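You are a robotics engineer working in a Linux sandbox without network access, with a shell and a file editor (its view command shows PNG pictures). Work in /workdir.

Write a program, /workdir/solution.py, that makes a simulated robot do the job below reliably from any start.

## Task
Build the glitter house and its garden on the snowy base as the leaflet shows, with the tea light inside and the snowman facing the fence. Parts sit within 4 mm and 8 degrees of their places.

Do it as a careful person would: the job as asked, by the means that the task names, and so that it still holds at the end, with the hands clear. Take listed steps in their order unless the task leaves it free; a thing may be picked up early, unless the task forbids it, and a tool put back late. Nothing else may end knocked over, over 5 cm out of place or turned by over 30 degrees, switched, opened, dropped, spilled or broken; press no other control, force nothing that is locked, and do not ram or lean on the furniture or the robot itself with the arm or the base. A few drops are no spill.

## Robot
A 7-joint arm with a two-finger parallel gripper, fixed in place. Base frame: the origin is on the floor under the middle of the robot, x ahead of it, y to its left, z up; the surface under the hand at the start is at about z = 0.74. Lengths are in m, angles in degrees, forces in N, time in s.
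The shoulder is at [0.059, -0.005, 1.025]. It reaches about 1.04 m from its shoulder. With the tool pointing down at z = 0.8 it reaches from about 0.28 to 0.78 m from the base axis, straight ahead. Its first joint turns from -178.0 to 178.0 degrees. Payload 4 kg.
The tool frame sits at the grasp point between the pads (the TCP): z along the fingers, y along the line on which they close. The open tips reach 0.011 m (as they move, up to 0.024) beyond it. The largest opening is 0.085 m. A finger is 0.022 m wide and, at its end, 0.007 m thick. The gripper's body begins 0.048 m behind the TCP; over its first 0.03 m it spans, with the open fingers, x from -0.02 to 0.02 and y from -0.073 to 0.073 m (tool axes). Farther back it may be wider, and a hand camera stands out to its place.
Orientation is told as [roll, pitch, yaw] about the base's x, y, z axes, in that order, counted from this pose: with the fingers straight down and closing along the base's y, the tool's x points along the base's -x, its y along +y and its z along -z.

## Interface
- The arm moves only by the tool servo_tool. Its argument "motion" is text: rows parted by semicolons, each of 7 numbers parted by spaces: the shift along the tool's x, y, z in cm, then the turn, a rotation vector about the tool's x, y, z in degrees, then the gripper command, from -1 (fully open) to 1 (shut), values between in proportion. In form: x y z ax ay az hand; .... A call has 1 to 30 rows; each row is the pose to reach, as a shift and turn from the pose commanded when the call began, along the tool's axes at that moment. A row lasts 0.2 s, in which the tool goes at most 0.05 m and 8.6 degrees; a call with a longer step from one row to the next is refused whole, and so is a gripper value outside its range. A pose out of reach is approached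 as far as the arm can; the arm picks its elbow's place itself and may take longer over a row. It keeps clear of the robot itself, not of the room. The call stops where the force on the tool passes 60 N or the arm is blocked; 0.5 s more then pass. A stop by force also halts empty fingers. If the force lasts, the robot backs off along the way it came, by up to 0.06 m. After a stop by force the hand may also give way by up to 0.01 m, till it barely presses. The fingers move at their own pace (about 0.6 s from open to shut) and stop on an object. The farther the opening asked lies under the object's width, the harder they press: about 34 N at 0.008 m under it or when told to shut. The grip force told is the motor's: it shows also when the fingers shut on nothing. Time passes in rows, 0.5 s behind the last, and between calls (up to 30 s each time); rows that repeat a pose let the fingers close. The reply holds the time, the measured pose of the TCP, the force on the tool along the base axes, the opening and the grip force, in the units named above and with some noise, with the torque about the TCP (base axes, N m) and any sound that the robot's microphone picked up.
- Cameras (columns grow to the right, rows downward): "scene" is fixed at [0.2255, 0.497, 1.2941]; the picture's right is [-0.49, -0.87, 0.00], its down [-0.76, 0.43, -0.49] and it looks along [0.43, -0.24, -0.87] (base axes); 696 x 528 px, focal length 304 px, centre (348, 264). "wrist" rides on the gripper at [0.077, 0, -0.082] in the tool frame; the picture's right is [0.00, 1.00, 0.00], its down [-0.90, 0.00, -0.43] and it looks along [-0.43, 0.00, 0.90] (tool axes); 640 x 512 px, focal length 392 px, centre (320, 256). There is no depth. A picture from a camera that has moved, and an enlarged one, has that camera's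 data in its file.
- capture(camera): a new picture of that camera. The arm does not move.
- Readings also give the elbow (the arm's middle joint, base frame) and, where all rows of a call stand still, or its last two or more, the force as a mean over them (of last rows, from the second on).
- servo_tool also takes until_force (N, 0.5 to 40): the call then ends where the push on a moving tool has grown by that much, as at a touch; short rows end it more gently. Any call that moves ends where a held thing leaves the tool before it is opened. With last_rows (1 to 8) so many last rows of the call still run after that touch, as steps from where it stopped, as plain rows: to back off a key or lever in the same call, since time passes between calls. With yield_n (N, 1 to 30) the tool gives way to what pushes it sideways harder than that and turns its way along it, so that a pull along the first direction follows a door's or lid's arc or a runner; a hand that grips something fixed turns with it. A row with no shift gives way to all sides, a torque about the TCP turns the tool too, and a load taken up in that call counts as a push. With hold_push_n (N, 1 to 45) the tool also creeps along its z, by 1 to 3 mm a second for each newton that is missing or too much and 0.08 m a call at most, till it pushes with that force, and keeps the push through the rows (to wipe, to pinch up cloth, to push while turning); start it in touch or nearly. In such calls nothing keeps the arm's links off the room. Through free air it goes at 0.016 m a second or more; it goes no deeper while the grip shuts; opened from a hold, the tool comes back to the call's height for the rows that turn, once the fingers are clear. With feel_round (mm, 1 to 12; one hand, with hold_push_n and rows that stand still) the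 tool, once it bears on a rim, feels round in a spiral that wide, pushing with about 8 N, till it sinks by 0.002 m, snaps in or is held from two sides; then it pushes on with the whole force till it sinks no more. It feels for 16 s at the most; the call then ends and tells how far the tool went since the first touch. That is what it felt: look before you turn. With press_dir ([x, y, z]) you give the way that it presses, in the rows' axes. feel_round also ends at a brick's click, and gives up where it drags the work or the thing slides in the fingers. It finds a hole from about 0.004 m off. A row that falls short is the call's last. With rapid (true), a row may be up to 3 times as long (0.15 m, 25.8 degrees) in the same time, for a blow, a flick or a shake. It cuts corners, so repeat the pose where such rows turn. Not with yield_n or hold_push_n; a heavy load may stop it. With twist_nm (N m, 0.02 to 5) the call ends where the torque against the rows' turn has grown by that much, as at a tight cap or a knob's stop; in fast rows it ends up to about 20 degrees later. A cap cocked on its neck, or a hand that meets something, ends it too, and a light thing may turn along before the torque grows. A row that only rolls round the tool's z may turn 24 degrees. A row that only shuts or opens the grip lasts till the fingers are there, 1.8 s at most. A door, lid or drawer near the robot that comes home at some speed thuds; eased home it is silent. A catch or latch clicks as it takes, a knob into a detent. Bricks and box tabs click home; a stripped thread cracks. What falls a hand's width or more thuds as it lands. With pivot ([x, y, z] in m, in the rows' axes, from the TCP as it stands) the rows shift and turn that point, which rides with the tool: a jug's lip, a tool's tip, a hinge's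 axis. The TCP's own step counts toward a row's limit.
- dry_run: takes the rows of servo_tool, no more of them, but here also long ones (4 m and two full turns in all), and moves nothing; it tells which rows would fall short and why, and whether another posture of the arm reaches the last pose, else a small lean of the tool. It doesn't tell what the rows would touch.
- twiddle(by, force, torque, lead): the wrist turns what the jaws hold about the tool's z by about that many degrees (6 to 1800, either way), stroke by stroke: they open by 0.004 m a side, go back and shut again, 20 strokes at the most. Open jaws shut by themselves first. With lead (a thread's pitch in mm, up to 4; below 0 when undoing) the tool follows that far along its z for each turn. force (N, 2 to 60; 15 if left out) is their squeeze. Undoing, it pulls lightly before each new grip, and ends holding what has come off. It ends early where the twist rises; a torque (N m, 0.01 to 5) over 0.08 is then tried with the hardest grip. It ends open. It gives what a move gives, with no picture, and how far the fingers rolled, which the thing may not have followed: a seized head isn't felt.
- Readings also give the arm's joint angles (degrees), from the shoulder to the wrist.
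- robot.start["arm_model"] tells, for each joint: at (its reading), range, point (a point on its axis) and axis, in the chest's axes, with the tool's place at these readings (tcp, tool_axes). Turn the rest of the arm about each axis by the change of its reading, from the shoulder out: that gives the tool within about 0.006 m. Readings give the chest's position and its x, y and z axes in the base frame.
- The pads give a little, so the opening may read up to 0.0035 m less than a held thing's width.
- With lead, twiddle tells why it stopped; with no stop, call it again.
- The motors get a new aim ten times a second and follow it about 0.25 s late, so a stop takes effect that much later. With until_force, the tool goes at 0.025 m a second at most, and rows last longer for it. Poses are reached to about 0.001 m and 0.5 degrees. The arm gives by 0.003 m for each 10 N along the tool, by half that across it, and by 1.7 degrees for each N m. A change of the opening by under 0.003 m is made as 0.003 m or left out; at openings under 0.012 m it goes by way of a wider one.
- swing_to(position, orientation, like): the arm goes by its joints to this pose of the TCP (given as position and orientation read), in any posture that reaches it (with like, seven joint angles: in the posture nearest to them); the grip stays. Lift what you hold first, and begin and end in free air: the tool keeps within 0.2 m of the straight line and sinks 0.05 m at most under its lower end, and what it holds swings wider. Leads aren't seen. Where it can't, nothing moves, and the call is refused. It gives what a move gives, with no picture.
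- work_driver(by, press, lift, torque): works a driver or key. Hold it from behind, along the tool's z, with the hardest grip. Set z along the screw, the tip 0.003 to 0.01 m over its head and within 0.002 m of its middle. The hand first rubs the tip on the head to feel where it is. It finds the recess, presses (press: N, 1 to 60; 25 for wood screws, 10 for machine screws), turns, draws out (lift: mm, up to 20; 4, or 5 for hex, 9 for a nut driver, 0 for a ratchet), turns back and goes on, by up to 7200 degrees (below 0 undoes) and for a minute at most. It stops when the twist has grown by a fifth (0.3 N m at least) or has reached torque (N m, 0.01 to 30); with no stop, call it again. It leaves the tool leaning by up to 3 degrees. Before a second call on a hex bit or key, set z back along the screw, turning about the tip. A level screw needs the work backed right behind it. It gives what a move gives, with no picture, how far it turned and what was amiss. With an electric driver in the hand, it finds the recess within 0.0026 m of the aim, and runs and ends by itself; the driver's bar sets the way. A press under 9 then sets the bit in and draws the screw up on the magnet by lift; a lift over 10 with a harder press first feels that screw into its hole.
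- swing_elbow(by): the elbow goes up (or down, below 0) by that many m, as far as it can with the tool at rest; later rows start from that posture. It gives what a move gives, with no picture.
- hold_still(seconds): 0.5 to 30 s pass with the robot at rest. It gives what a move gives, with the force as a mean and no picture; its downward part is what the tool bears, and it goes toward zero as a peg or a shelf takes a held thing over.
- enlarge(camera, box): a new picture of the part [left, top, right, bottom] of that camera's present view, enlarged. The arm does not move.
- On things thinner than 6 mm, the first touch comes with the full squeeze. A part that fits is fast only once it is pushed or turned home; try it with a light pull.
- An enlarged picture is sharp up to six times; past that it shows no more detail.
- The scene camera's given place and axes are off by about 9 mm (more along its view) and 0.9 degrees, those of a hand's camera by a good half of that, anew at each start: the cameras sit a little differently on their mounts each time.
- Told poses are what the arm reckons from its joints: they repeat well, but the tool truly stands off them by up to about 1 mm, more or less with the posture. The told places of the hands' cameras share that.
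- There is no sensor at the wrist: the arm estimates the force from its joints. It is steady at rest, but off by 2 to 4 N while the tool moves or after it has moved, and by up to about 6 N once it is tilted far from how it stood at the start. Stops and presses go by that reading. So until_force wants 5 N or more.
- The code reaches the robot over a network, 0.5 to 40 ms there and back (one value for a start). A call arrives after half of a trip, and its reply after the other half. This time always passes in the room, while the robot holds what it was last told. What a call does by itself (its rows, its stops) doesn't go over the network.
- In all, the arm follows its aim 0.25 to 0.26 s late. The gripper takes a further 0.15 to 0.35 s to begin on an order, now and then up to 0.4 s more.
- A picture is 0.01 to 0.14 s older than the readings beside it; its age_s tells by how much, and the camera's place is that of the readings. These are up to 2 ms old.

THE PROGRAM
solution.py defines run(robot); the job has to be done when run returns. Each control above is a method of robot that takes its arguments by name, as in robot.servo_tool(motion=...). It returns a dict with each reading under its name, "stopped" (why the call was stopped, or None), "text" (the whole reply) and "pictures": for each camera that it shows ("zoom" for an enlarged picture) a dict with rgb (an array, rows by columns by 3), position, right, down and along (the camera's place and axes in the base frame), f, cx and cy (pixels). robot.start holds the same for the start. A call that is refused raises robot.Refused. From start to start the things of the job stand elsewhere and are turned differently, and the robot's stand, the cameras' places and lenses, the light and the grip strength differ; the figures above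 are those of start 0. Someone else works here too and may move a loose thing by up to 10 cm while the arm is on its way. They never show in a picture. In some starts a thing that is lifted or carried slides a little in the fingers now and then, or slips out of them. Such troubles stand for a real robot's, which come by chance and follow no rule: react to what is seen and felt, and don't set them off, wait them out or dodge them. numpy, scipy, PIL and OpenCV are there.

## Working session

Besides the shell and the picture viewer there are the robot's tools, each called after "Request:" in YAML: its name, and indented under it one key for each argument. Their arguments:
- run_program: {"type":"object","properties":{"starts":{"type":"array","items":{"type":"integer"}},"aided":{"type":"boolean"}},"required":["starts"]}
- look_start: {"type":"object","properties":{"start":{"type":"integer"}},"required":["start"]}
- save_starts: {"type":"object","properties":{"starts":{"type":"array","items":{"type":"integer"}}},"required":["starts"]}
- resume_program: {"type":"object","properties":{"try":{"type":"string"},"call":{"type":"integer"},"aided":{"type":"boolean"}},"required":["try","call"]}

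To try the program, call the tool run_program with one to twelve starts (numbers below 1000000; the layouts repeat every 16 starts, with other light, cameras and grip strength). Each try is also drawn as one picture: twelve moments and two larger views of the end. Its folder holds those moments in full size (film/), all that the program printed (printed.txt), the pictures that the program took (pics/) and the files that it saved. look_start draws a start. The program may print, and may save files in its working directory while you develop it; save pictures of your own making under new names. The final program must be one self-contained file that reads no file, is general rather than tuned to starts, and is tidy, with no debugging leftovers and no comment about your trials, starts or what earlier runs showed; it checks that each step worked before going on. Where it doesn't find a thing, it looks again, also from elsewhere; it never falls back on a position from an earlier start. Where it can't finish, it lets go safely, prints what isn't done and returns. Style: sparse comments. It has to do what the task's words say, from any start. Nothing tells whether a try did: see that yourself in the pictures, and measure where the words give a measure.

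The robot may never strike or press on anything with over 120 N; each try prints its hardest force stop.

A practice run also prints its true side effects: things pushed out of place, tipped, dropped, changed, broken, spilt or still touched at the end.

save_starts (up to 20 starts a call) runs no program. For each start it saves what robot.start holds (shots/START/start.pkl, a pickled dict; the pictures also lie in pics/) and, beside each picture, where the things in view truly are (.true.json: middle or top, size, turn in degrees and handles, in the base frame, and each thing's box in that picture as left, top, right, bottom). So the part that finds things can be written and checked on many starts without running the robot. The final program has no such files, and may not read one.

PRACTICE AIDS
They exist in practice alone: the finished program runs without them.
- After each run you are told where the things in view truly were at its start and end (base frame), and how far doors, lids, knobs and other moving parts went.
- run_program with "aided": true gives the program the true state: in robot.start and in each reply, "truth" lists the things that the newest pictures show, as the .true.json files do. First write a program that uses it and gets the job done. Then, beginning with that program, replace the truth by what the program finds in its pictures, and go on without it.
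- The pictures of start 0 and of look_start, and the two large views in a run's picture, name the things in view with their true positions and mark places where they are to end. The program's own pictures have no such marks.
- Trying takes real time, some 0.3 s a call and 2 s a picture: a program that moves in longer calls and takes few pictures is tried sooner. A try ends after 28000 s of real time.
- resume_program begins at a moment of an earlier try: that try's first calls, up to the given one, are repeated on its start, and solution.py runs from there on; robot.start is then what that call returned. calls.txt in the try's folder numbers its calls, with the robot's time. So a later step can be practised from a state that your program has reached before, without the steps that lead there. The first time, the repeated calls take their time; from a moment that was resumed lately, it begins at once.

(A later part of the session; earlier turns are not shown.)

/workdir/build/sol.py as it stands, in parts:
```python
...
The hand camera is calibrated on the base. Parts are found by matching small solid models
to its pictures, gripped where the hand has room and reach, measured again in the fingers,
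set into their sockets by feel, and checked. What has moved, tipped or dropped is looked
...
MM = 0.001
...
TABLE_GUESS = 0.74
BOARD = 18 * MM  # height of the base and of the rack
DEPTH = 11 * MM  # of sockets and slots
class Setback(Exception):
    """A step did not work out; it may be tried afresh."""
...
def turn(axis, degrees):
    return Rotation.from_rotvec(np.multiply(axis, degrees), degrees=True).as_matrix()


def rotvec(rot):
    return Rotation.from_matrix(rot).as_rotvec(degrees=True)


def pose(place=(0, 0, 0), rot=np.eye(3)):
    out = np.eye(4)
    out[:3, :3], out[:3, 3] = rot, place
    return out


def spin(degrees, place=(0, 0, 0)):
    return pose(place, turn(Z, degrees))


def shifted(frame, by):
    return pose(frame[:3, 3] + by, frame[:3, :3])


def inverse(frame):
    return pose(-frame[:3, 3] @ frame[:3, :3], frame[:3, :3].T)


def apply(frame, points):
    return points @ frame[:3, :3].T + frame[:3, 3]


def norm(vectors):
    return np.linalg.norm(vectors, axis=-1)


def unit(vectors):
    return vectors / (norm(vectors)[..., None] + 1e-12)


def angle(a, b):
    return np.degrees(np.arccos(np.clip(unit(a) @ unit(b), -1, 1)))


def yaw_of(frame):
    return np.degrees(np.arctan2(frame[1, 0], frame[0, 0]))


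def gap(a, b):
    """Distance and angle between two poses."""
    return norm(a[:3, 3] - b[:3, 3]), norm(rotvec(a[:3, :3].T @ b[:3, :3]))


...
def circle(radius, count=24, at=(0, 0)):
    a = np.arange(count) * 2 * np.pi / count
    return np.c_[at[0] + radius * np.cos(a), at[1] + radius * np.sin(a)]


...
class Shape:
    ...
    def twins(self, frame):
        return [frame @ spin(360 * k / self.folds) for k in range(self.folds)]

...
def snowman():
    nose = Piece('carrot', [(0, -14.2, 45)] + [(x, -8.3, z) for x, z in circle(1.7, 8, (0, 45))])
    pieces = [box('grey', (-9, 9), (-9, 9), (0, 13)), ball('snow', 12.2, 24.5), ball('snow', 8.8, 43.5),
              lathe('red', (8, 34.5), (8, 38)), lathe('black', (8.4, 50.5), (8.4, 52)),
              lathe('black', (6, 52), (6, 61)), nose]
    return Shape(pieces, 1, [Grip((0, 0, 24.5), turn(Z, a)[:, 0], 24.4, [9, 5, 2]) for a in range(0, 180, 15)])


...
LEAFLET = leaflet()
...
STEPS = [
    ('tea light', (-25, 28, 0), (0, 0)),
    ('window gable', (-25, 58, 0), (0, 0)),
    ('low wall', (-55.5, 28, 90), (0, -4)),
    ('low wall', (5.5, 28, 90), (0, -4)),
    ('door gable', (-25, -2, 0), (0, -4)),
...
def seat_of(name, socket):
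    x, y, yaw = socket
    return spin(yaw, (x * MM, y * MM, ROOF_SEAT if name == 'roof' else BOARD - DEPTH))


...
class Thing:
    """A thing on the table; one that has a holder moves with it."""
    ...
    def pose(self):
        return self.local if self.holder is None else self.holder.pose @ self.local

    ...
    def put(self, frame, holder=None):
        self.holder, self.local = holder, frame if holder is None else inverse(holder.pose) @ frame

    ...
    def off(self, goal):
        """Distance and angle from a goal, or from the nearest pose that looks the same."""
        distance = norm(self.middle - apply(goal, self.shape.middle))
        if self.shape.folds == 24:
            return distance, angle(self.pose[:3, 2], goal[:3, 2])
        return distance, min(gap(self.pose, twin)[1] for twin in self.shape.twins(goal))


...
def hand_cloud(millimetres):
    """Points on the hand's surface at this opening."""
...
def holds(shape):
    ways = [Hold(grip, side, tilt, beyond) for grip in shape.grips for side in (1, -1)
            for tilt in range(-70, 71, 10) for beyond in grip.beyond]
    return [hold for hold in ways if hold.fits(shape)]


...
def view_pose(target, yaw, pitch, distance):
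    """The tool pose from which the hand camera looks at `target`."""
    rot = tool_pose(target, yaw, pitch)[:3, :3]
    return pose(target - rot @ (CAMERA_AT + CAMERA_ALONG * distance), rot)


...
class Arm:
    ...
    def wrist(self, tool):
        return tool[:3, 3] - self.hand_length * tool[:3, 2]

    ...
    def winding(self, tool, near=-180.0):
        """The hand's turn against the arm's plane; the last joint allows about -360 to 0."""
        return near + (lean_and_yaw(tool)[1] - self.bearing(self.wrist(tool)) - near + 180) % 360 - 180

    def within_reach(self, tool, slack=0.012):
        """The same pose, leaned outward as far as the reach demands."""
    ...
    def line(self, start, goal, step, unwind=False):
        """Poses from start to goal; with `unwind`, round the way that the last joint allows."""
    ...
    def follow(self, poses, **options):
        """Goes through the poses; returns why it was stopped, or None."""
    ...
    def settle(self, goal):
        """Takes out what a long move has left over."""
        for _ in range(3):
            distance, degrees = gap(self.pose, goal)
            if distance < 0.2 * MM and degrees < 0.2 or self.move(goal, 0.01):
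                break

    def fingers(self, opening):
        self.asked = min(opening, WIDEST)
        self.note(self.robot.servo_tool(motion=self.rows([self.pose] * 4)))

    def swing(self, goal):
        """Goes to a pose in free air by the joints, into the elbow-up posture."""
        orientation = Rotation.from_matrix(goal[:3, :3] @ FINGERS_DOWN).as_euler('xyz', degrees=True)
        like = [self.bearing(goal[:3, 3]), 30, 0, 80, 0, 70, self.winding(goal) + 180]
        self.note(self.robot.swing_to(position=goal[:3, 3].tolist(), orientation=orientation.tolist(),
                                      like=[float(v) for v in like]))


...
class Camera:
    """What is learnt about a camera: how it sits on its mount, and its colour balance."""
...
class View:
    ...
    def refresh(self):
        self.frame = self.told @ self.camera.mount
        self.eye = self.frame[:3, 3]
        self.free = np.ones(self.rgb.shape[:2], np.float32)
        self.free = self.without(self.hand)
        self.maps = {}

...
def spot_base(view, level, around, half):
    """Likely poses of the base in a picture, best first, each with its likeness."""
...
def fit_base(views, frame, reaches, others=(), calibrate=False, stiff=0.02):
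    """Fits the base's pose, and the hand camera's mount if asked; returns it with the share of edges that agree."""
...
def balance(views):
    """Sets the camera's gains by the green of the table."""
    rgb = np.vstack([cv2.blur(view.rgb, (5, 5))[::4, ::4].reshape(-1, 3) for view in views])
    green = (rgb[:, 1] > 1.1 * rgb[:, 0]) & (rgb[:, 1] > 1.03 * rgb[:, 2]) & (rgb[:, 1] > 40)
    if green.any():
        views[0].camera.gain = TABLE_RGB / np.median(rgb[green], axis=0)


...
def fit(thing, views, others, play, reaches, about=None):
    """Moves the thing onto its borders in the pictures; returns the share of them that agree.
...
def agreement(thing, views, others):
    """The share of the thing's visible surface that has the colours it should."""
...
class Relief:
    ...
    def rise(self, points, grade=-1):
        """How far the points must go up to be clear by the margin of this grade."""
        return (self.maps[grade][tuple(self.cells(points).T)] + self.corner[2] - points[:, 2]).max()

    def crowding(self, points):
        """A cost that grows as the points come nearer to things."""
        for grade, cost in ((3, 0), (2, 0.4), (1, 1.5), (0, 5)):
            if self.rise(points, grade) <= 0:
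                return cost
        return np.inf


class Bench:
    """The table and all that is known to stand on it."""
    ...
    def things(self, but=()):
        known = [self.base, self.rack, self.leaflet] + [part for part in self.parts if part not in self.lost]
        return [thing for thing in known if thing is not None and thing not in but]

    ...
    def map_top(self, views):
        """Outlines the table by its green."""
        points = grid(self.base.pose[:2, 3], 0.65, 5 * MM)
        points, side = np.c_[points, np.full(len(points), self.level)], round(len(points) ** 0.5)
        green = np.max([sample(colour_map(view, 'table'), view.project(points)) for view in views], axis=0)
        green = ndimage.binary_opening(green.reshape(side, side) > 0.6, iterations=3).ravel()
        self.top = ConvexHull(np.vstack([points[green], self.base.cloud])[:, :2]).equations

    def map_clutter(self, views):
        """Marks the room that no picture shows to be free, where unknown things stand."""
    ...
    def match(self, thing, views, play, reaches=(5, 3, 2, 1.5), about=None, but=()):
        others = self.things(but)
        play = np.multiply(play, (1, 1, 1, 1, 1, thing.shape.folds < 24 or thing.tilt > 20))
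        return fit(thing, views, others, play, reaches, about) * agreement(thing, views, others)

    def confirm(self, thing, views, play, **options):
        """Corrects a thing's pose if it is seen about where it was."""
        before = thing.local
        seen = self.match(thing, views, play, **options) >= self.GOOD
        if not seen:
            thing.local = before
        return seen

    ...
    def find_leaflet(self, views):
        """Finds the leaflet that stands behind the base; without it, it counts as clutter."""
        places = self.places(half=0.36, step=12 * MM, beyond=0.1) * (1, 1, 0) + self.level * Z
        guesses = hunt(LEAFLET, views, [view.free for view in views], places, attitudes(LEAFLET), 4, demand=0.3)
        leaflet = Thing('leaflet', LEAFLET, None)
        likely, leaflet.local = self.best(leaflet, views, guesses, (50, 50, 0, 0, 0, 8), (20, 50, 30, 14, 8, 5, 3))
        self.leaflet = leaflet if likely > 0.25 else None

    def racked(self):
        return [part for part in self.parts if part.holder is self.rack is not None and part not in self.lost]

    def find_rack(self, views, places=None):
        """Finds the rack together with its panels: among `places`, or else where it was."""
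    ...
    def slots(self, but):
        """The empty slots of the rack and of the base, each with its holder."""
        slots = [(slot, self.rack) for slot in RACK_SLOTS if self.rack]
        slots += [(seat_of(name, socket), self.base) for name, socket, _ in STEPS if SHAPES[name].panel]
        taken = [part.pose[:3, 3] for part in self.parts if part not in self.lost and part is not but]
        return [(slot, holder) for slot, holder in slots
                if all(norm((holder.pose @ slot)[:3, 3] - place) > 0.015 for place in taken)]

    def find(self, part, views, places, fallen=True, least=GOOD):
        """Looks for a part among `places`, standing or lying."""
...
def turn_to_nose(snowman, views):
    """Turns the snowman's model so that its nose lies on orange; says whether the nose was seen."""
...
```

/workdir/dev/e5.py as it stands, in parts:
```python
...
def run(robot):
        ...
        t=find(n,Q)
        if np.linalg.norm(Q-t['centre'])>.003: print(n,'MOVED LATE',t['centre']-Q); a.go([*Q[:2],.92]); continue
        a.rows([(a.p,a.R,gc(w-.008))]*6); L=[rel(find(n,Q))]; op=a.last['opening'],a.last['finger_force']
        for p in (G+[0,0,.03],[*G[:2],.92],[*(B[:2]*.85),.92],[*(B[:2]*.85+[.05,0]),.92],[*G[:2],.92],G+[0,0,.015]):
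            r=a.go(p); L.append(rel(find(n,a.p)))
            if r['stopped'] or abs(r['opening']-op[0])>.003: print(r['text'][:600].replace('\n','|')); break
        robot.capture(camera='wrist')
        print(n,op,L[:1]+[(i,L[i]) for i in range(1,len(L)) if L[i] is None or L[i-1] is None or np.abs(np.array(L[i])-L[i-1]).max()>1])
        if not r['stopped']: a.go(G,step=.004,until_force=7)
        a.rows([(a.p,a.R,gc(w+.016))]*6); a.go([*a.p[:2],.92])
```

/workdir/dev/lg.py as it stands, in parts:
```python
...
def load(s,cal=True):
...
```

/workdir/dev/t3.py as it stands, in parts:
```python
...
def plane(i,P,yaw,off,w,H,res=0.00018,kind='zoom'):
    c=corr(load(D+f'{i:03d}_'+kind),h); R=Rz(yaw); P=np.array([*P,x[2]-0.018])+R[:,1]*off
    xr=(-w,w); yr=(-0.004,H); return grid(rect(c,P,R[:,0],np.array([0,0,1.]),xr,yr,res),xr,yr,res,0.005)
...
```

View /workdir/pics/a.png

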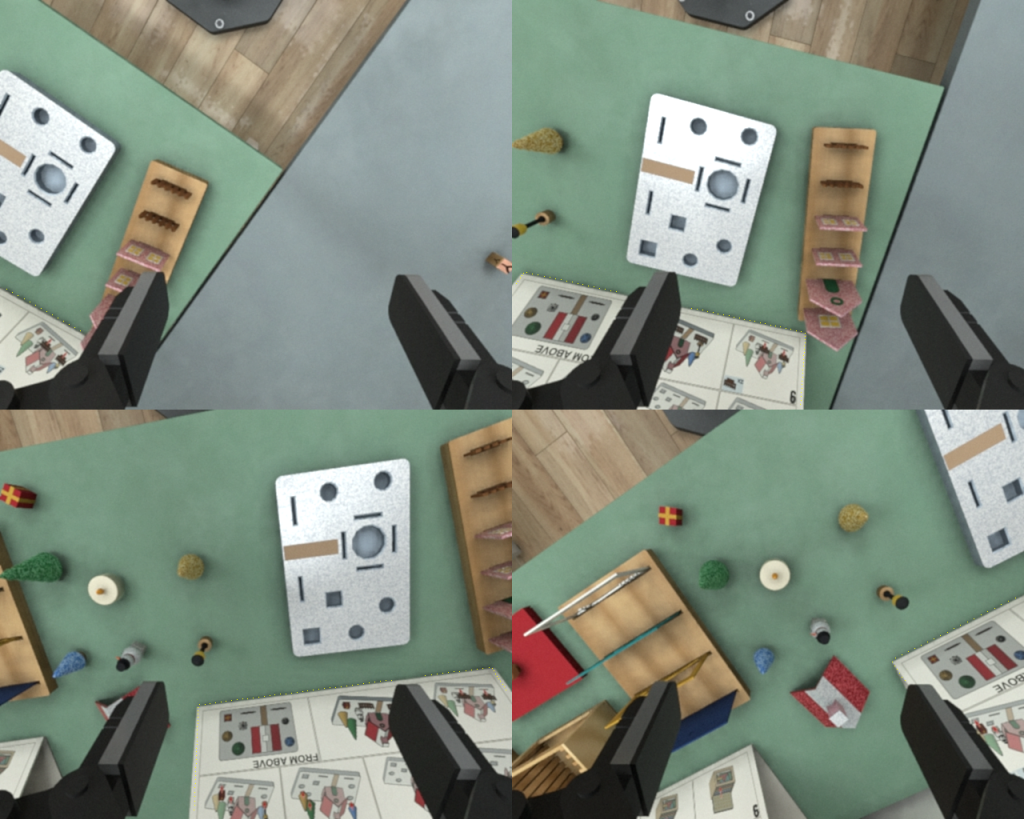

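```bash
cd /workdir; python3 - <<'E'
p='/workdir/src/e_bench.py'; s=open(p).read()
a=s.index("        leaflet = Thing('leaflet', LEAFLET, None)"); b=s.index("    def racked")
s=s[:a]+'''        trials = [Thing('leaflet', LEAFLET, guess) for guess in guesses]
        trials = [trial for trial in trials if fit(trial, views, [], (50, 50, 0, 0, 0, 8), (20, 50, 30, 14, 8, 5, 3)) > 0.3]
        self.leaflet = max(trials, key=lambda trial: agreement(trial, views, []), default=None)

'''+s[b:]
open(p,'w').write(s)
E
cat > src/f_plan.py <<'E'


# ---------------------------------------------------------------- choosing grips and ways

class Planner:
    def __init__(self, arm, bench):
        self.arm, self.bench = arm, bench

    def strain(self, tool, opening, relief):
        """The cost of having the hand at a pose: for its lean, reach, last joint and room."""
        lean, slack = angle(tool[:3, 2], -Z), self.arm.slack(shifted(tool, 0.09 * Z))
        inner = norm((self.arm.wrist(tool) - self.arm.shoulder)[:2])
        if lean > 72 or slack < 0.01 or inner < 0.2:
            return np.inf
        cost = (lean / 25) ** 1.5 + max(0.03 - slack, 0) * 40 + max(0.3 - inner, 0) * 20
        cost += max(abs(self.arm.winding(tool) + 180) - 155, 0) / 40
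        return cost + relief.crowding(apply(tool, hand_cloud(round(opening / MM))))

    def best_goal(self, part, local, opening, goals, relief):
        """The cheapest of the goals for a part that sits so in the hand: (cost, index)."""
        back = inverse(local)
        return min((self.strain(goal @ back, opening, relief) + extra, k) for k, (goal, extra) in enumerate(goals))

    def grasp(self, part, goals, shunned):
        """The best hold for taking a part to one of the goals, and the part's turn for it; or None."""
        relief, options = self.bench.relief([part]), []
        if part.shape.folds == 24 and part.tilt > 15:
            axis = part.pose[:3, 2]
            level = unit(np.cross(Z, axis))
            part.put(pose(part.pose[:3, 3], np.c_[np.cross(level, axis), level, axis]), part.holder)
        for k, twin in enumerate(part.shape.twins(np.eye(4)) if part.shape.folds == 24 else [np.eye(4)]):
            for hold in holds(part.shape):
                tool = part.pose @ twin @ hold.tool
                if abs(tool[2, 1]) < 0.2 and tool[2, 2] < -0.3:
                    extra = 10 * abs(tool[2, 1]) + sum(1.5 for other in shunned if gap(other, tool)[1] < 12)
                    least = sum((angle(frame[:3, 2], -Z) / 25) ** 1.5 for frame in (tool, goals[0][0] @ hold.tool))
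                    options.append((hold.cost + extra + least, hold.cost + extra, hold, twin, tool))
        best, choice, placing = np.inf, None, {}
        for least, cost, hold, twin, tool in sorted(options, key=lambda option: option[0]):
            if least >= best:
                break
            cost += self.strain(tool, hold.opening, relief)
            if cost < best:
                if hold not in placing:
                    placing[hold] = self.best_goal(part, inverse(hold.tool), hold.opening, goals, relief)
                there, k = placing[hold]
                cost += there + abs(self.arm.winding(goals[k][0] @ hold.tool) - self.arm.winding(tool)) / 600
                if cost < best:
                    best, choice = cost, (hold, twin)
        return choice

    def stopovers(self, part):
        """Free places where a part can be stood up, to be gripped afresh."""
        if part.shape.panel:
            return [(twin, 0) for slot, holder in self.bench.slots(part)
                    for twin in (holder.pose @ slot, holder.pose @ slot @ spin(180))]
        relief, goals = self.bench.relief([part]), []
        room = np.c_[np.vstack([circle(r, 16) for r in np.linspace(0, part.shape.radius + 0.01, 4)]), np.full(64, 0.002)]
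        places = [place for place in self.bench.places(step=0.03, beyond=-0.05)
                  if place[2] == self.bench.level and relief.rise(place + room) < 0]
        ease = [abs(norm((place - self.arm.shoulder)[:2]) - 0.56) * 10 + norm(place - part.middle) * 3 for place in places]
        for k in np.argsort(ease)[:5]:
            goals += [(spin(yaw, places[k]), ease[k]) for yaw in range(0, 360, 30)]
        return goals

    def route(self, goal, load, relief):
        """Up, over and down to the goal, at the lowest height that keeps hand and load clear."""
        arm = self.arm
        points = hand_cloud(round(max(arm.opening, arm.asked) / MM))
        if load is not None:
            points = np.vstack([points, apply(load.local, load.shape.cloud)])
        start, goal = arm.pose, arm.within_reach(goal, 0.008)
        lowest = min(start[2, 3], goal[2, 3])
        middle = (start[:3, 3] + goal[:3, 3]) / 2
        detours = [None] + [middle + unit((arm.shoulder - middle) * (1, 1, 0)) * by for by in (0.08, 0.16)]
        routes = []
        for detour in detours:
            over = arm.line(start, goal, 0.02, unwind=True)
            if detour is not None:
                bulge = np.sin(np.linspace(0, np.pi, len(over) + 1))[1:]
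                over = [shifted(p, (detour - middle) * b) for p, b in zip(over, bulge)]
            height = lowest
            for _ in range(6):
                raised = [arm.within_reach(shifted(p, max(height - p[2, 3], 0) * Z), 0.008) for p in [start] + over]
                needed = max(p[2, 3] + rise for p in raised if (rise := relief.rise(apply(p, points))) > 0) \
                    if any(relief.rise(apply(p, points)) > 0 for p in raised) else None
                if needed is None:
                    routes.append((height + 0.03 * len(routes), raised))
                    break
                height = max(needed, height) + 3 * MM
            if routes and height < self.bench.level + 0.2:
                break
        if not routes:
            raise Setback('no clear way')
        raised = min(routes, key=lambda route: route[0])[1]
        return (arm.line(start, raised[0], 0.015) + raised + raised[-1:] + arm.line(raised[-1], goal, 0.02))
E
cat > src/g_job.py <<'E'


# ---------------------------------------------------------------- the job

class Builder:
    def __init__(self, robot):
        self.robot, self.arm, self.camera = robot, Arm(robot), Camera()
        self.bench = self.planner = self.load = None
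        self.survey_views = []

    # ---- looking

    def look(self):
        picture = self.robot.capture(camera='wrist')['pictures']['wrist']
        return View(picture, self.camera, self.arm.pose, self.arm.opening)

    def look_high(self, tool):
        """A picture from high above the table, where nothing stands in the way."""
        self.arm.follow([self.arm.within_reach(p) for p in self.arm.line(self.arm.pose, tool, 0.04, unwind=True)])
        return self.look()

    def look_at(self, place, turned, distance, pitch=10):
        """A picture of a place, with the hand turned so far against the arm's plane."""
        tool = self.arm.within_reach(view_pose(place, self.arm.bearing(place) + turned, pitch, distance))
        self.travel(self.clear_of(tool))
        return self.look()

    def sweep(self, bearing, level, turns, radius=0.58):
        for by in turns:
            place = np.r_[self.arm.shoulder[:2], level] + turn(Z, bearing + by) @ X * radius
            yield self.look_high(view_pose(place, bearing + by - 15, 10, 0.42))

    def find_base(self):
        """Finds the base in the room camera's picture, or else by sweeping the hand camera round."""
        arm, level = self.arm, TABLE_GUESS
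        scene = View(self.robot.start['pictures']['scene'], Camera())
        hints = [frame[:3, 3] for frame, likely in spot_base(scene, level, (0.2, 0), 0.8) if likely > 0.55]
        hints += [np.r_[arm.shoulder[:2], level] + turn(Z, by) @ X * 0.56 for by in (45, 20, -5, -30, -55, -80, 70, 95)]
        for place in hints:
            try:
                arm.swing(arm.within_reach(view_pose(place, arm.bearing(place) - 25, 12, 0.38)))
            except self.robot.Refused:
                continue
            view = self.look()
            frame, likely = spot_base(view, level, place, 0.2)[0]
            if likely > 0.45:
                frame, share = fit_base([view], frame, (9, 7, 5, 4, 3), calibrate=True, stiff=0.3)
                if share > 0.4:
                    return frame, view
        raise Setback('the base was not found')

    def calibrate(self, views, reaches):
        self.bench.base.local, share = fit_base(views, self.bench.base.pose, reaches, calibrate=True)
        for view in views:
            view.refresh()
        return share

    def survey(self):
        frame, view = self.find_base()
        bench = self.bench = Bench(frame)
        self.planner = Planner(self.arm, bench)
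        bearing = self.arm.bearing(frame[:3, 3])
        views = [view, *self.sweep(bearing, bench.level, (30, 10, -12, -34, -54))]
        balance(views)
        self.calibrate(views, (9, 7, 5, 4, 3, 2))
        bench.map_top(views)
        bench.find_leaflet(views)
        bench.map_clutter(views)
        middle = bench.base.pose[:3, 3] + BOARD * Z
        views += [self.look_at(middle, turned, distance, pitch)
                  for turned, distance, pitch in ((-190, 0.27, 18), (-100, 0.24, 8), (-20, 0.24, -12))]
        if self.calibrate(views, (5, 4, 3, 2, 2)) < 0.5:
            raise Setback('the hand camera could not be calibrated on the base')
        for radius in (0.42, 0.72, None):
            if bench.rack is None:
                bench.find_rack(views, bench.places(step=0.01))
            places = bench.places()
            for part in sorted(bench.lost, key=lambda part: (-part.shape.radius, part.name)):
                if not part.shape.panel:
                    bench.find(part, views, places, fallen=False, least=0.28)
            if not bench.lost or radius is None:
                break
            self.travel(shifted(self.arm.pose, 0.15 * Z))
            views += self.sweep(bearing, bench.level, (45, 20, -5, -30, -55, -75), radius)
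            bench.map_top(views)
        bench.map_clutter(views)
        turn_to_nose(next(part for part in bench.parts if part.name == 'snowman'), views)

    def recheck_base(self, view):
        """Refits the base in a picture; says whether it is where it was."""
        bench = self.bench
        frame, share = fit_base([view], bench.base.pose, (4, 3, 2, 2), bench.things([bench.base]), stiff=0.3)
        if share > 0.45:
            bench.base.put(frame)
        return share > 0.45

    def refind_base(self):
        bench = self.bench
        for turned in (-25, -90, -160):
            view = self.look_at(bench.base.pose[:3, 3], turned, 0.36)
            for frame, _ in spot_base(view, bench.level, bench.base.pose[:2, 3], 0.25):
                before = bench.base.pose
                bench.base.put(frame)
                bench.base.put(fit_base([view], frame, (8, 6, 4), bench.things([bench.base]), stiff=0.1)[0])
                if self.recheck_base(view):
                    return
                bench.base.put(before)
        raise Setback('the base was not found again')

    def search(self, part, views):
        """Looks for a part that is not where it was: first close by, then all over the table."""
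        bench = self.bench
        racked = part in bench.racked()
        around = self.arm.pose[:3, 3] if part.local is None else part.middle
        around = np.r_[around[:2], bench.level]
        if not racked:
            part.holder, part.local = None, None if part.local is None else part.pose
            bench.lost.add(part)
        for turned in (-30, -120, -210):
            views = views + [self.look_at(around, turned, 0.3)]
            if len(views) < 2:
                continue
            if racked and bench.find_rack(views, bench.places(bench.rack.pose[:2, 3], 0.13, 6 * MM)):
                racked = False
                if bench.confirm(part, views, (1, 1, 0, 0, 0, 1)):
                    return
            if not racked and bench.find(part, views, bench.places(around, 0.16)):
                return
        self.travel(shifted(self.arm.pose, 0.1 * Z))
        views = list(self.sweep(self.arm.bearing(bench.base.pose[:3, 3]), bench.level, (35, 15, -5, -25, -45, -65)))
        if not bench.find(part, views, bench.places(step=5 * MM), least=0.3):
            raise Setback('it was not found')

    def recheck(self, part, view):
        """Refits a part, and the rack or base that holds it; says whether it is about where it was."""
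        bench = self.bench
        if part in bench.racked():
            return bench.find_rack([view]) and bench.confirm(part, [view], (0.7, 0.7, 0, 0, 0, 0.7))
        if part.tilt < 1:
            return bench.confirm(part, [view], (4, 4, 0, 0, 0, 6))
        return bench.confirm(part, [view], (4, 4, 0.7, 3, 3, 6))

    # ---- moving

    def points(self):
        hand = hand_cloud(round(max(self.arm.opening, self.arm.asked) / MM))
        return hand if self.load is None else np.vstack([hand, apply(self.load.local, self.load.shape.cloud)])

    def clear_of(self, tool):
        """The pose raised as far as needed to be well clear of everything."""
        return shifted(tool, max(self.bench.relief([self.load]).rise(apply(tool, self.points())) + MM, 0) * Z)

    def go(self, poses, **options):
        """Follows poses; a stop is a setback unless it was asked for."""
        stopped = self.arm.follow(poses, **options)
        if self.load is not None and (self.arm.opening < self.load_width - 6 * MM or 'left the tool' in (stopped or '')):
            part, self.load = self.load, None
            part.put(part.pose)
            self.bench.lost.add(part)
            raise Setback('it slipped out of the fingers')
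        if stopped and 'until_force' not in options:
            raise Setback(stopped)
        return stopped

    def travel(self, goal):
        self.go(self.planner.route(goal, self.load, self.bench.relief([self.load])))

    def shift(self, goal, step, **options):
        return self.go(self.arm.line(self.arm.pose, goal, step), **options)

    # ---- picking

    def approach(self, part, goals, shunned):
        """Brings the open hand over the part and makes sure of its pose; returns the hold and the part's turn."""
        for _ in range(5):
            choice = self.planner.grasp(part, goals, shunned)
            if choice is None:
                return None
            hold, twin = choice
            before = part.pose
            self.arm.asked = hold.opening
            self.travel(self.clear_of(before @ twin @ hold.tool))
            view = self.look()
            if not self.recheck(part, view):
                self.search(part, [view])
            elif part.name == 'snowman' and part.tilt < 20:
                self.find_face(part, [view])
            distance, degrees = gap(before, part.pose)
            if distance < 4 * MM and degrees < 7 and norm(self.arm.pose[:2, 3] - view.hand[0].pose[:2, 3]) < MM:
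                return choice
        raise Setback('it does not stay put')

    def find_face(self, snowman, views):
        for turned in (-90, -210, -330, None):
            before = snowman.pose
            if turn_to_nose(snowman, views):
                self.bench.confirm(snowman, views, (1, 1, 0, 0, 0, 5))
                if gap(before, snowman.pose)[1] < 7:
                    snowman.put(before)
                return
            if turned is not None:
                views.append(self.look_at(snowman.middle, turned, 0.2, 18))
        raise Setback('its nose was not seen')

    def close_on(self, part, width):
        """Closes the fingers: firmly on rigid parts, by feel on the trees."""
        arm = self.arm
        if not part.shape.soft:
            arm.fingers(max(width - 5 * MM, 0))
            return arm.squeeze > 8 and -4 * MM < arm.opening - width < 2.5 * MM and arm.opening > 0.5 * MM
        asked = width - 2 * MM
        for _ in range(5):
            arm.fingers(asked)
            if arm.squeeze > 5.5:
                return True
            arm.fingers(asked + 5 * MM)
            asked -= np.clip((8 - arm.squeeze) / 4, 0.7, 1.8) * MM
        return False

    def pick(self, part, hold, twin):
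        arm = self.arm
        tool = part.pose @ twin @ hold.tool
        self.shift(pose(np.r_[tool[:2, 3], arm.pose[2, 3]], tool[:3, :3]), 0.01)
        if self.shift(tool, 8 * MM, until_force=8) and arm.pose[2, 3] > tool[2, 3] + 2 * MM:
            raise Setback('the fingers met something on the way down')
        arm.settle(tool)
        if not self.bench.confirm(part, [self.look()], (2, 2, 0, 0, 0, 1)):
            raise Setback('it is not between the fingers')
        tool = part.pose @ twin @ hold.tool
        if gap(tool, arm.pose)[0] > 0.7 * MM:
            arm.settle(tool)
        if not self.close_on(part, hold.grip.width):
            raise Setback('the fingers did not get hold of it')
        along = apply(inverse(arm.pose), tool[:3, 3]) * (1, 0, 1)
        part.holder, part.local = arm, pose(along) @ inverse(hold.tool)
        self.load, self.load_width, self.hold = part, min(arm.opening, hold.grip.width), hold
        self.shift(shifted(arm.pose, 0.016 * Z), 4 * MM)

    # ---- placing

    def measure_load(self, view):
        """Finds how the part sits in the fingers, in case it has slid or turned."""
        part, tool = self.load, self.arm.pose
        across = unit(np.cross(tool[:3, 1], Z))
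        about = pose(apply(part.pose, self.hold.grip.centre), np.c_[across, tool[:3, 1], np.cross(across, tool[:3, 1])])
        turning = 3 if part.name == 'snowman' else 0.5
        play, start, results = (0.7, 0.3, 3, 0.5, 3, turning), part.pose, []
        guesses = [(0, 0)] + [(down, swung) for down in (0, 6, 12) for swung in (0, -10, 10, -25, 25, -45, 45)][1:]
        for down, swung in guesses:
            part.put(shifted(about, -down * MM * Z) @ pose(rot=turn(Y, swung)) @ inverse(about) @ start, self.arm)
            likely = self.bench.match(part, [view], play, about=about) - (down + abs(swung)) / 1000
            results.append((likely, part.local))
            if likely > 0.62:
                break
        likely, part.local = max(results, key=lambda result: result[0])
        if likely < 0.3:
            part.put(start, self.arm)

    def aim(self, goals):
        """The best goal for the part as it now sits in the hand."""
        relief = self.bench.relief([self.load])
        cost, k = self.planner.best_goal(self.load, self.load.local, self.hold.opening - 3 * MM, goals, relief)
        return k if cost < np.inf else None

    def lower(self, goal):
        """Lowers the part by feel; returns how far above the goal it stopped."""
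        part = self.load
        tool = goal @ inverse(part.local)
        self.arm.settle(shifted(tool, (DEPTH + 3 * MM) * Z))
        self.shift(shifted(tool, -0.7 * MM * Z), 1.5 * MM, until_force=6 if part.shape.soft else 8)
        return self.arm.pose[2, 3] - tool[2, 3]

    def put_in(self, make_goals, side):
        """Carries the part to its goal and lowers it in."""
        arm, part = self.arm, self.load
        k = self.aim(make_goals())
        if k is None:
            raise Setback('there is no room for the hand')

        def goal():
            return make_goals()[k][0]

        def above(height):
            return shifted(goal() @ inverse(part.local), height * Z + side)

        for _ in range(3):
            self.travel(self.clear_of(above(DEPTH + 0.012)))
            view = self.look()
            if self.recheck_base(view):
                break
            self.refind_base()
        self.measure_load(view)
        if arm.pose[2, 3] > above(DEPTH + 0.022)[2, 3] or gap(arm.pose, above(0))[1] > 3:
            self.shift(above(arm.pose[2, 3] - above(0)[2, 3]), 0.01)
            if self.shift(above(DEPTH + 0.008), 8 * MM, until_force=8):
                self.shift(shifted(arm.pose, 0.008 * Z), 4 * MM)
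            view = self.look()
            self.recheck_base(view)
            self.measure_load(view)
        for attempt, (along, across) in enumerate([(0, 0), (0, 0), (2, 0), (-2, 0), (4, 0), (-4, 0), (0, 1.5), (0, -1.5)]):
            if attempt == 1:
                self.shift(shifted(arm.pose, 0.01 * Z), 4 * MM)
                view = self.look()
                self.recheck_base(view)
                self.measure_load(view)
            y = arm.pose[:3, 1]
            if self.lower(shifted(goal(), (np.cross(y, Z) * along + y * across) * MM)) < 4.5 * MM:
                return goal()
            self.shift(shifted(arm.pose, 5 * MM * Z), 4 * MM)
        raise Setback('it does not go in')

    def let_go(self):
        part, self.load = self.load, None
        part.put(part.pose)
        self.arm.fingers(self.hold.opening - 3 * MM)
        self.shift(self.arm.within_reach(self.clear_of(self.arm.pose), 0.008), 0.012)

    def sits(self, part, seat, views):
        """Whether the pictures show the part in its seat."""
        bench, goal = self.bench, self.bench.base.pose @ seat
        if not bench.confirm(part, views, (1.5, 1.5, 4, 3, 3, 3)):
            return False
        distance, degrees = part.off(goal)
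        if distance > 3 * MM or degrees > 6:
            return False
        part.put(min(part.shape.twins(goal), key=lambda twin: gap(twin, part.pose)[1]), bench.base)
        return True

    def install(self, part, seat, side, shunned):
        """Takes one part to its seat, by way of a stopover if no hold serves both ends."""
        bench = self.bench
        if part in bench.lost:
            self.search(part, [])

        def seats():
            return [(twin, 0) for twin in part.shape.twins(bench.base.pose @ seat)]

        make_goals = seats
        choice = self.approach(part, seats(), shunned)
        if choice is None:
            stopovers, side = self.planner.stopovers(part), (0, 0)
            choice = stopovers and self.approach(part, stopovers, shunned)
            make_goals = stopovers.copy
        if not choice:
            raise Setback('the hand has no room or reach to take it')
        hold, twin = choice
        shunned.append(part.pose @ twin @ hold.tool)
        self.pick(part, hold, twin)
        goal = self.put_in(make_goals, bench.base.pose[:3, :2] @ side * MM)
        self.let_go()
        part.put(goal)
        view = self.look()
        if make_goals is not seats:
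            return False
        self.recheck_base(view)
        return self.sits(part, seat, [view])

    def put_down(self):
        """Frees the hand after a setback."""
        if self.load is not None:
            goals = self.planner.stopovers(self.load)
            try:
                self.put_in(goals.copy, np.zeros(3))
            except Setback:
                pass
        if self.load is not None:
            self.let_go()
        else:
            self.arm.fingers(max(self.arm.opening + 8 * MM, self.arm.asked))

    def build(self):
        self.survey()
        undone = []
        for part, (name, socket, side) in zip(self.bench.parts, STEPS):
            shunned = []
            for _ in range(6):
                try:
                    if self.install(part, seat_of(name, socket), side, shunned):
                        break
                except Setback as setback:
                    print(f'{name}: {setback}')
                    self.put_down()
            else:
                undone.append(name)
        self.travel(shifted(self.arm.pose, 0.1 * Z))
        return undone


def run(robot):
    try:
        undone = Builder(robot).build()
    except Setback as setback:
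        undone = [f'everything ({setback})']
    print('Not in place: ' + ', '.join(undone) if undone else 'The house and its garden are built.')
E
cat > dev/hook.py <<'E'


# ======== development overlay (not part of the final program)
import time as _time, pickle as _pickle
_NAMES={'battery tea light':'tea light','picket fence':'fence','snowman figure':'snowman','model lamp post':'lamp post','tiny present':'present','red roof':'roof','snowy base':'base','wall stand':'rack'}
_LOG=open('dev.txt','w'); _VIEWS=[]
def _p(*a): print(*a,file=_LOG,flush=True)
def _f(v,n=1): return '['+' '.join(f'{x:.{n}f}' for x in np.ravel(v))+']'
class _Robot:
    def __init__(s,r): s.r=r; s.start=r.start; s.Refused=r.Refused; s.n=0; s.truth=r.start.get('truth',[]); s.t=0
    def __getattr__(s,k):
        f=getattr(s.r,k)
        def g(**a):
            s.n+=1; o=f(**a); s.truth=o.get('truth',s.truth); s.t=o.get('time',s.t)
            if o.get('stopped'): _p(f'      #{s.n} stop: {o["stopped"][:70]} F',_f(o.get('contact_force',0)))
            if 'sound' in o and o['sound']: _p(f'      #{s.n} sound',o['sound'])
            return o
        return g
def _err(b,t):
    c=[u for u in b.robot.truth if _NAMES.get(u['name'],u['name'])==t.name]
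    if not c or t.local is None: return '-'
    m=apply(t.pose,t.shape.middle*(0,0,1)); u=min(c,key=lambda u:norm(u['centre']-m))
    k=360/t.shape.folds
    return _f((m-u['centre'])*1000)+f" yaw {0 if k==15 else (yaw_of(t.pose)-u['yaw']+k/2)%k-k/2:.1f} tilt {t.tilt:.1f}/{u.get('tilt')}"
def _wrap(cls,name,after):
    f=getattr(cls,name)
    def g(self,*a,**k):
        t=_time.process_time()
        try: o=f(self,*a,**k)
        except Setback as e: _p(f'   !{name}: {e}'); raise
        after(self,o,_time.process_time()-t,*a); return o
    setattr(cls,name,g)
_B=[]
def _look(s,o,t): _VIEWS.append((s.robot.n,o.hand[0].pose,s.arm.opening,[(x.name,x.pose) for x in s.bench.things()] if s.bench else [],s.robot.truth))
_wrap(Builder,'look',_look)
_wrap(Builder,'survey',lambda s,o,t:_p(f'survey #{s.robot.n} {t:.0f}s mount',_f(s.camera.mount[:3,3]*1000),'lost',[p.name for p in s.bench.lost],'leaflet',s.bench.leaflet is not None))
_wrap(Builder,'calibrate',lambda s,o,t,*a:_p(f'calib {o:.2f}',_err(s,s.bench.base)))
_wrap(Builder,'approach',lambda s,o,t,part,*a:_p(f'{part.name} #{s.robot.n} t={s.robot.t:.0f} cpu {t:.1f}',o and f'lean {angle((part.pose@o[1]@o[0].tool)[:3,2],-Z):.0f} wind {s.arm.winding(s.arm.pose):.0f} grip {_f(o[0].grip.centre*1000,0)} cost {o[0].cost:.1f}',_err(s,part)))
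_wrap(Builder,'close_on',lambda s,o,t,part,w:_p(f'   close {o} {s.arm.opening*1000:.1f}/{w*1000:.1f} {s.arm.squeeze}N',_err(s,part)))
_wrap(Builder,'recheck_base',lambda s,o,t,*a:o or _p('   base?',o,_err(s,s.bench.base)))
_wrap(Builder,'lower',lambda s,o,t,*a:_p(f'   lower #{s.robot.n} {o*1000:.1f} F',_f(s.arm.reply['contact_force'])))
_wrap(Builder,'sits',lambda s,o,t,part,*a:_p(f'   sits {o} q {_Q[0]:.2f}',_err(s,part)))
_wrap(Builder,'search',lambda s,o,t,part,*a:_p(f'   search #{s.robot.n} cpu {t:.0f} q {_Q[0]:.2f}',_err(s,part)))
_Q=[0]
_wrap(Bench,'match',lambda s,o,t,*a:_Q.__setitem__(0,o))
_wrap(Bench,'confirm',lambda s,o,t,th,*a:o or _p(f'   confirm fails {th.name} {_Q[0]:.2f}'))
_ml=Builder.measure_load
def _measure(s,view,*a,**k):
    b=s.load.pose; _ml(s,view,*a,**k); y=s.arm.pose[:3,1]; R=np.c_[unit(np.cross(y,Z)),y,Z]
    _p(f'   load #{s.robot.n} q {_Q[0]:.2f} moved',_f((s.load.pose[:3,3]-b[:3,3])@R*1000),_f(rotvec(s.load.pose[:3,:3]@b[:3,:3].T)@R),'err',_err(s,s.load),'base',_err(s,s.bench.base)[:-12])
Builder.measure_load=_measure
_run=run
def run(robot):
    r=_Robot(robot); t=_time.time(); i=Builder.__init__
    def init(s,x): i(s,x); _B.append(s)
    Builder.__init__=init
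    try: _run(r)
    finally:
        _p(f'end #{r.n} sim {r.t:.0f}s real {_time.time()-t:.0f}s cpu {_time.process_time():.0f}s')
        b=_B[0]; _pickle.dump((_VIEWS,b.camera.mount,b.camera.gain),open('views.pkl','wb'))
E
cat > dev/build.sh <<'E'
#!/bin/sh
# build.sh -> build/sol.py and solution.py with dev overlay; build.sh final -> clean solution.py
cd /workdir; cat src/*.py > build/sol.py
if [ "$1" = final ]; then cp build/sol.py solution.py; else cat build/sol.py dev/hook.py $1 > solution.py; fi
python3 -m py_compile solution.py
E
dev/build.sh
```

```text
(no output)
```

Request:
run_program:
  starts: [10]
  aided: true

```text
start 10: the program ran to its end; ended at 2516 s after 1460 calls; force stops 8, the hardest at 72 N; side effects: house tree tall broken; picture: runs/009_start10/film.png
truly, at the start (base frame, m): snowy base middle [0.334, 0.512, 0.749], turned -43.0 degrees; picket fence middle [0.071, 0.598, 0.765], turned -48.0 degrees; picket fence middle [0.105, 0.628, 0.765], turned -48.0 degrees; low wall middle [0.139, 0.659, 0.774], turned -48.0 degrees; low wall middle [0.174, 0.69, 0.774], turned -48.0 degrees; door gable middle [0.208, 0.721, 0.792], turned -48.0 degrees; window gable middle [0.242, 0.751, 0.792], turned -48.0 degrees; battery tea light middle [0.505, 0.442, 0.76], turned -121.0 degrees; green tree middle [0.45, 0.37, 0.785], turned -168.0 degrees; gold tree middle [0.461, 0.545, 0.777], turned -136.0 degrees; blue tree middle [0.275, 0.383, 0.77], turned 150.0 degrees; snowman figure middle [0.32, 0.343, 0.77], turned 108.0 degrees; model lamp post middle [0.256, 0.327, 0.775], turned -47.0 degrees; tiny present middle [0.486, 0.214, 0.754], turned -110.0 degrees; red roof middle [0.653, 0.46, 0.774], turned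 124.0 degrees; wall stand middle [0.156, 0.674, 0.749], turned -48.0 degrees
truly, at the end (base frame, m): snowy base middle [0.333, 0.511, 0.749], turned -44.0 degrees; picket fence middle [0.308, 0.454, 0.765], turned -44.0 degrees; picket fence middle [0.24, 0.52, 0.765], turned -44.0 degrees; door gable middle [0.313, 0.526, 0.792], turned -44.0 degrees; green tree middle [0.407, 0.507, 0.791], turned 154.0 degrees; gold tree middle [0.401, 0.456, 0.783], turned 42.0 degrees; blue tree middle [0.174, 0.523, 0.749], turned -74.0 degrees; snowman figure middle [0.349, 0.47, 0.776], turned -44.0 degrees; model lamp post middle [0.258, 0.56, 0.781], turned -31.0 degrees; tiny present middle [0.359, 0.415, 0.76], turned 136.0 degrees; red roof middle [0.334, 0.548, 0.83], turned 136.0 degrees; wall stand middle [0.157, 0.675, 0.749], turned -48.0 degrees; glitter house leaflet middle [0.495, 0.707, 0.873], turned -42.0 degrees
low wall: it does not go in
low wall: it does not go in
door gable: it does not go in
blue tree: it does not go in
blue tree: the hand has no room or reach to take it
blue tree: the hand has no room or reach to take it
blue tree: the hand has no room or reach to take it
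blue tree: the hand has no room or reach to take it
blue tree: the hand has no room or reach to take it
green tree: it does not go in
green tree: it does not stay put
green tree: it does not stay put
green tree: it does not stay put
snowman: it is not between the fingers
snowman: it does not go in
Not in place: blue tree, green tree
```

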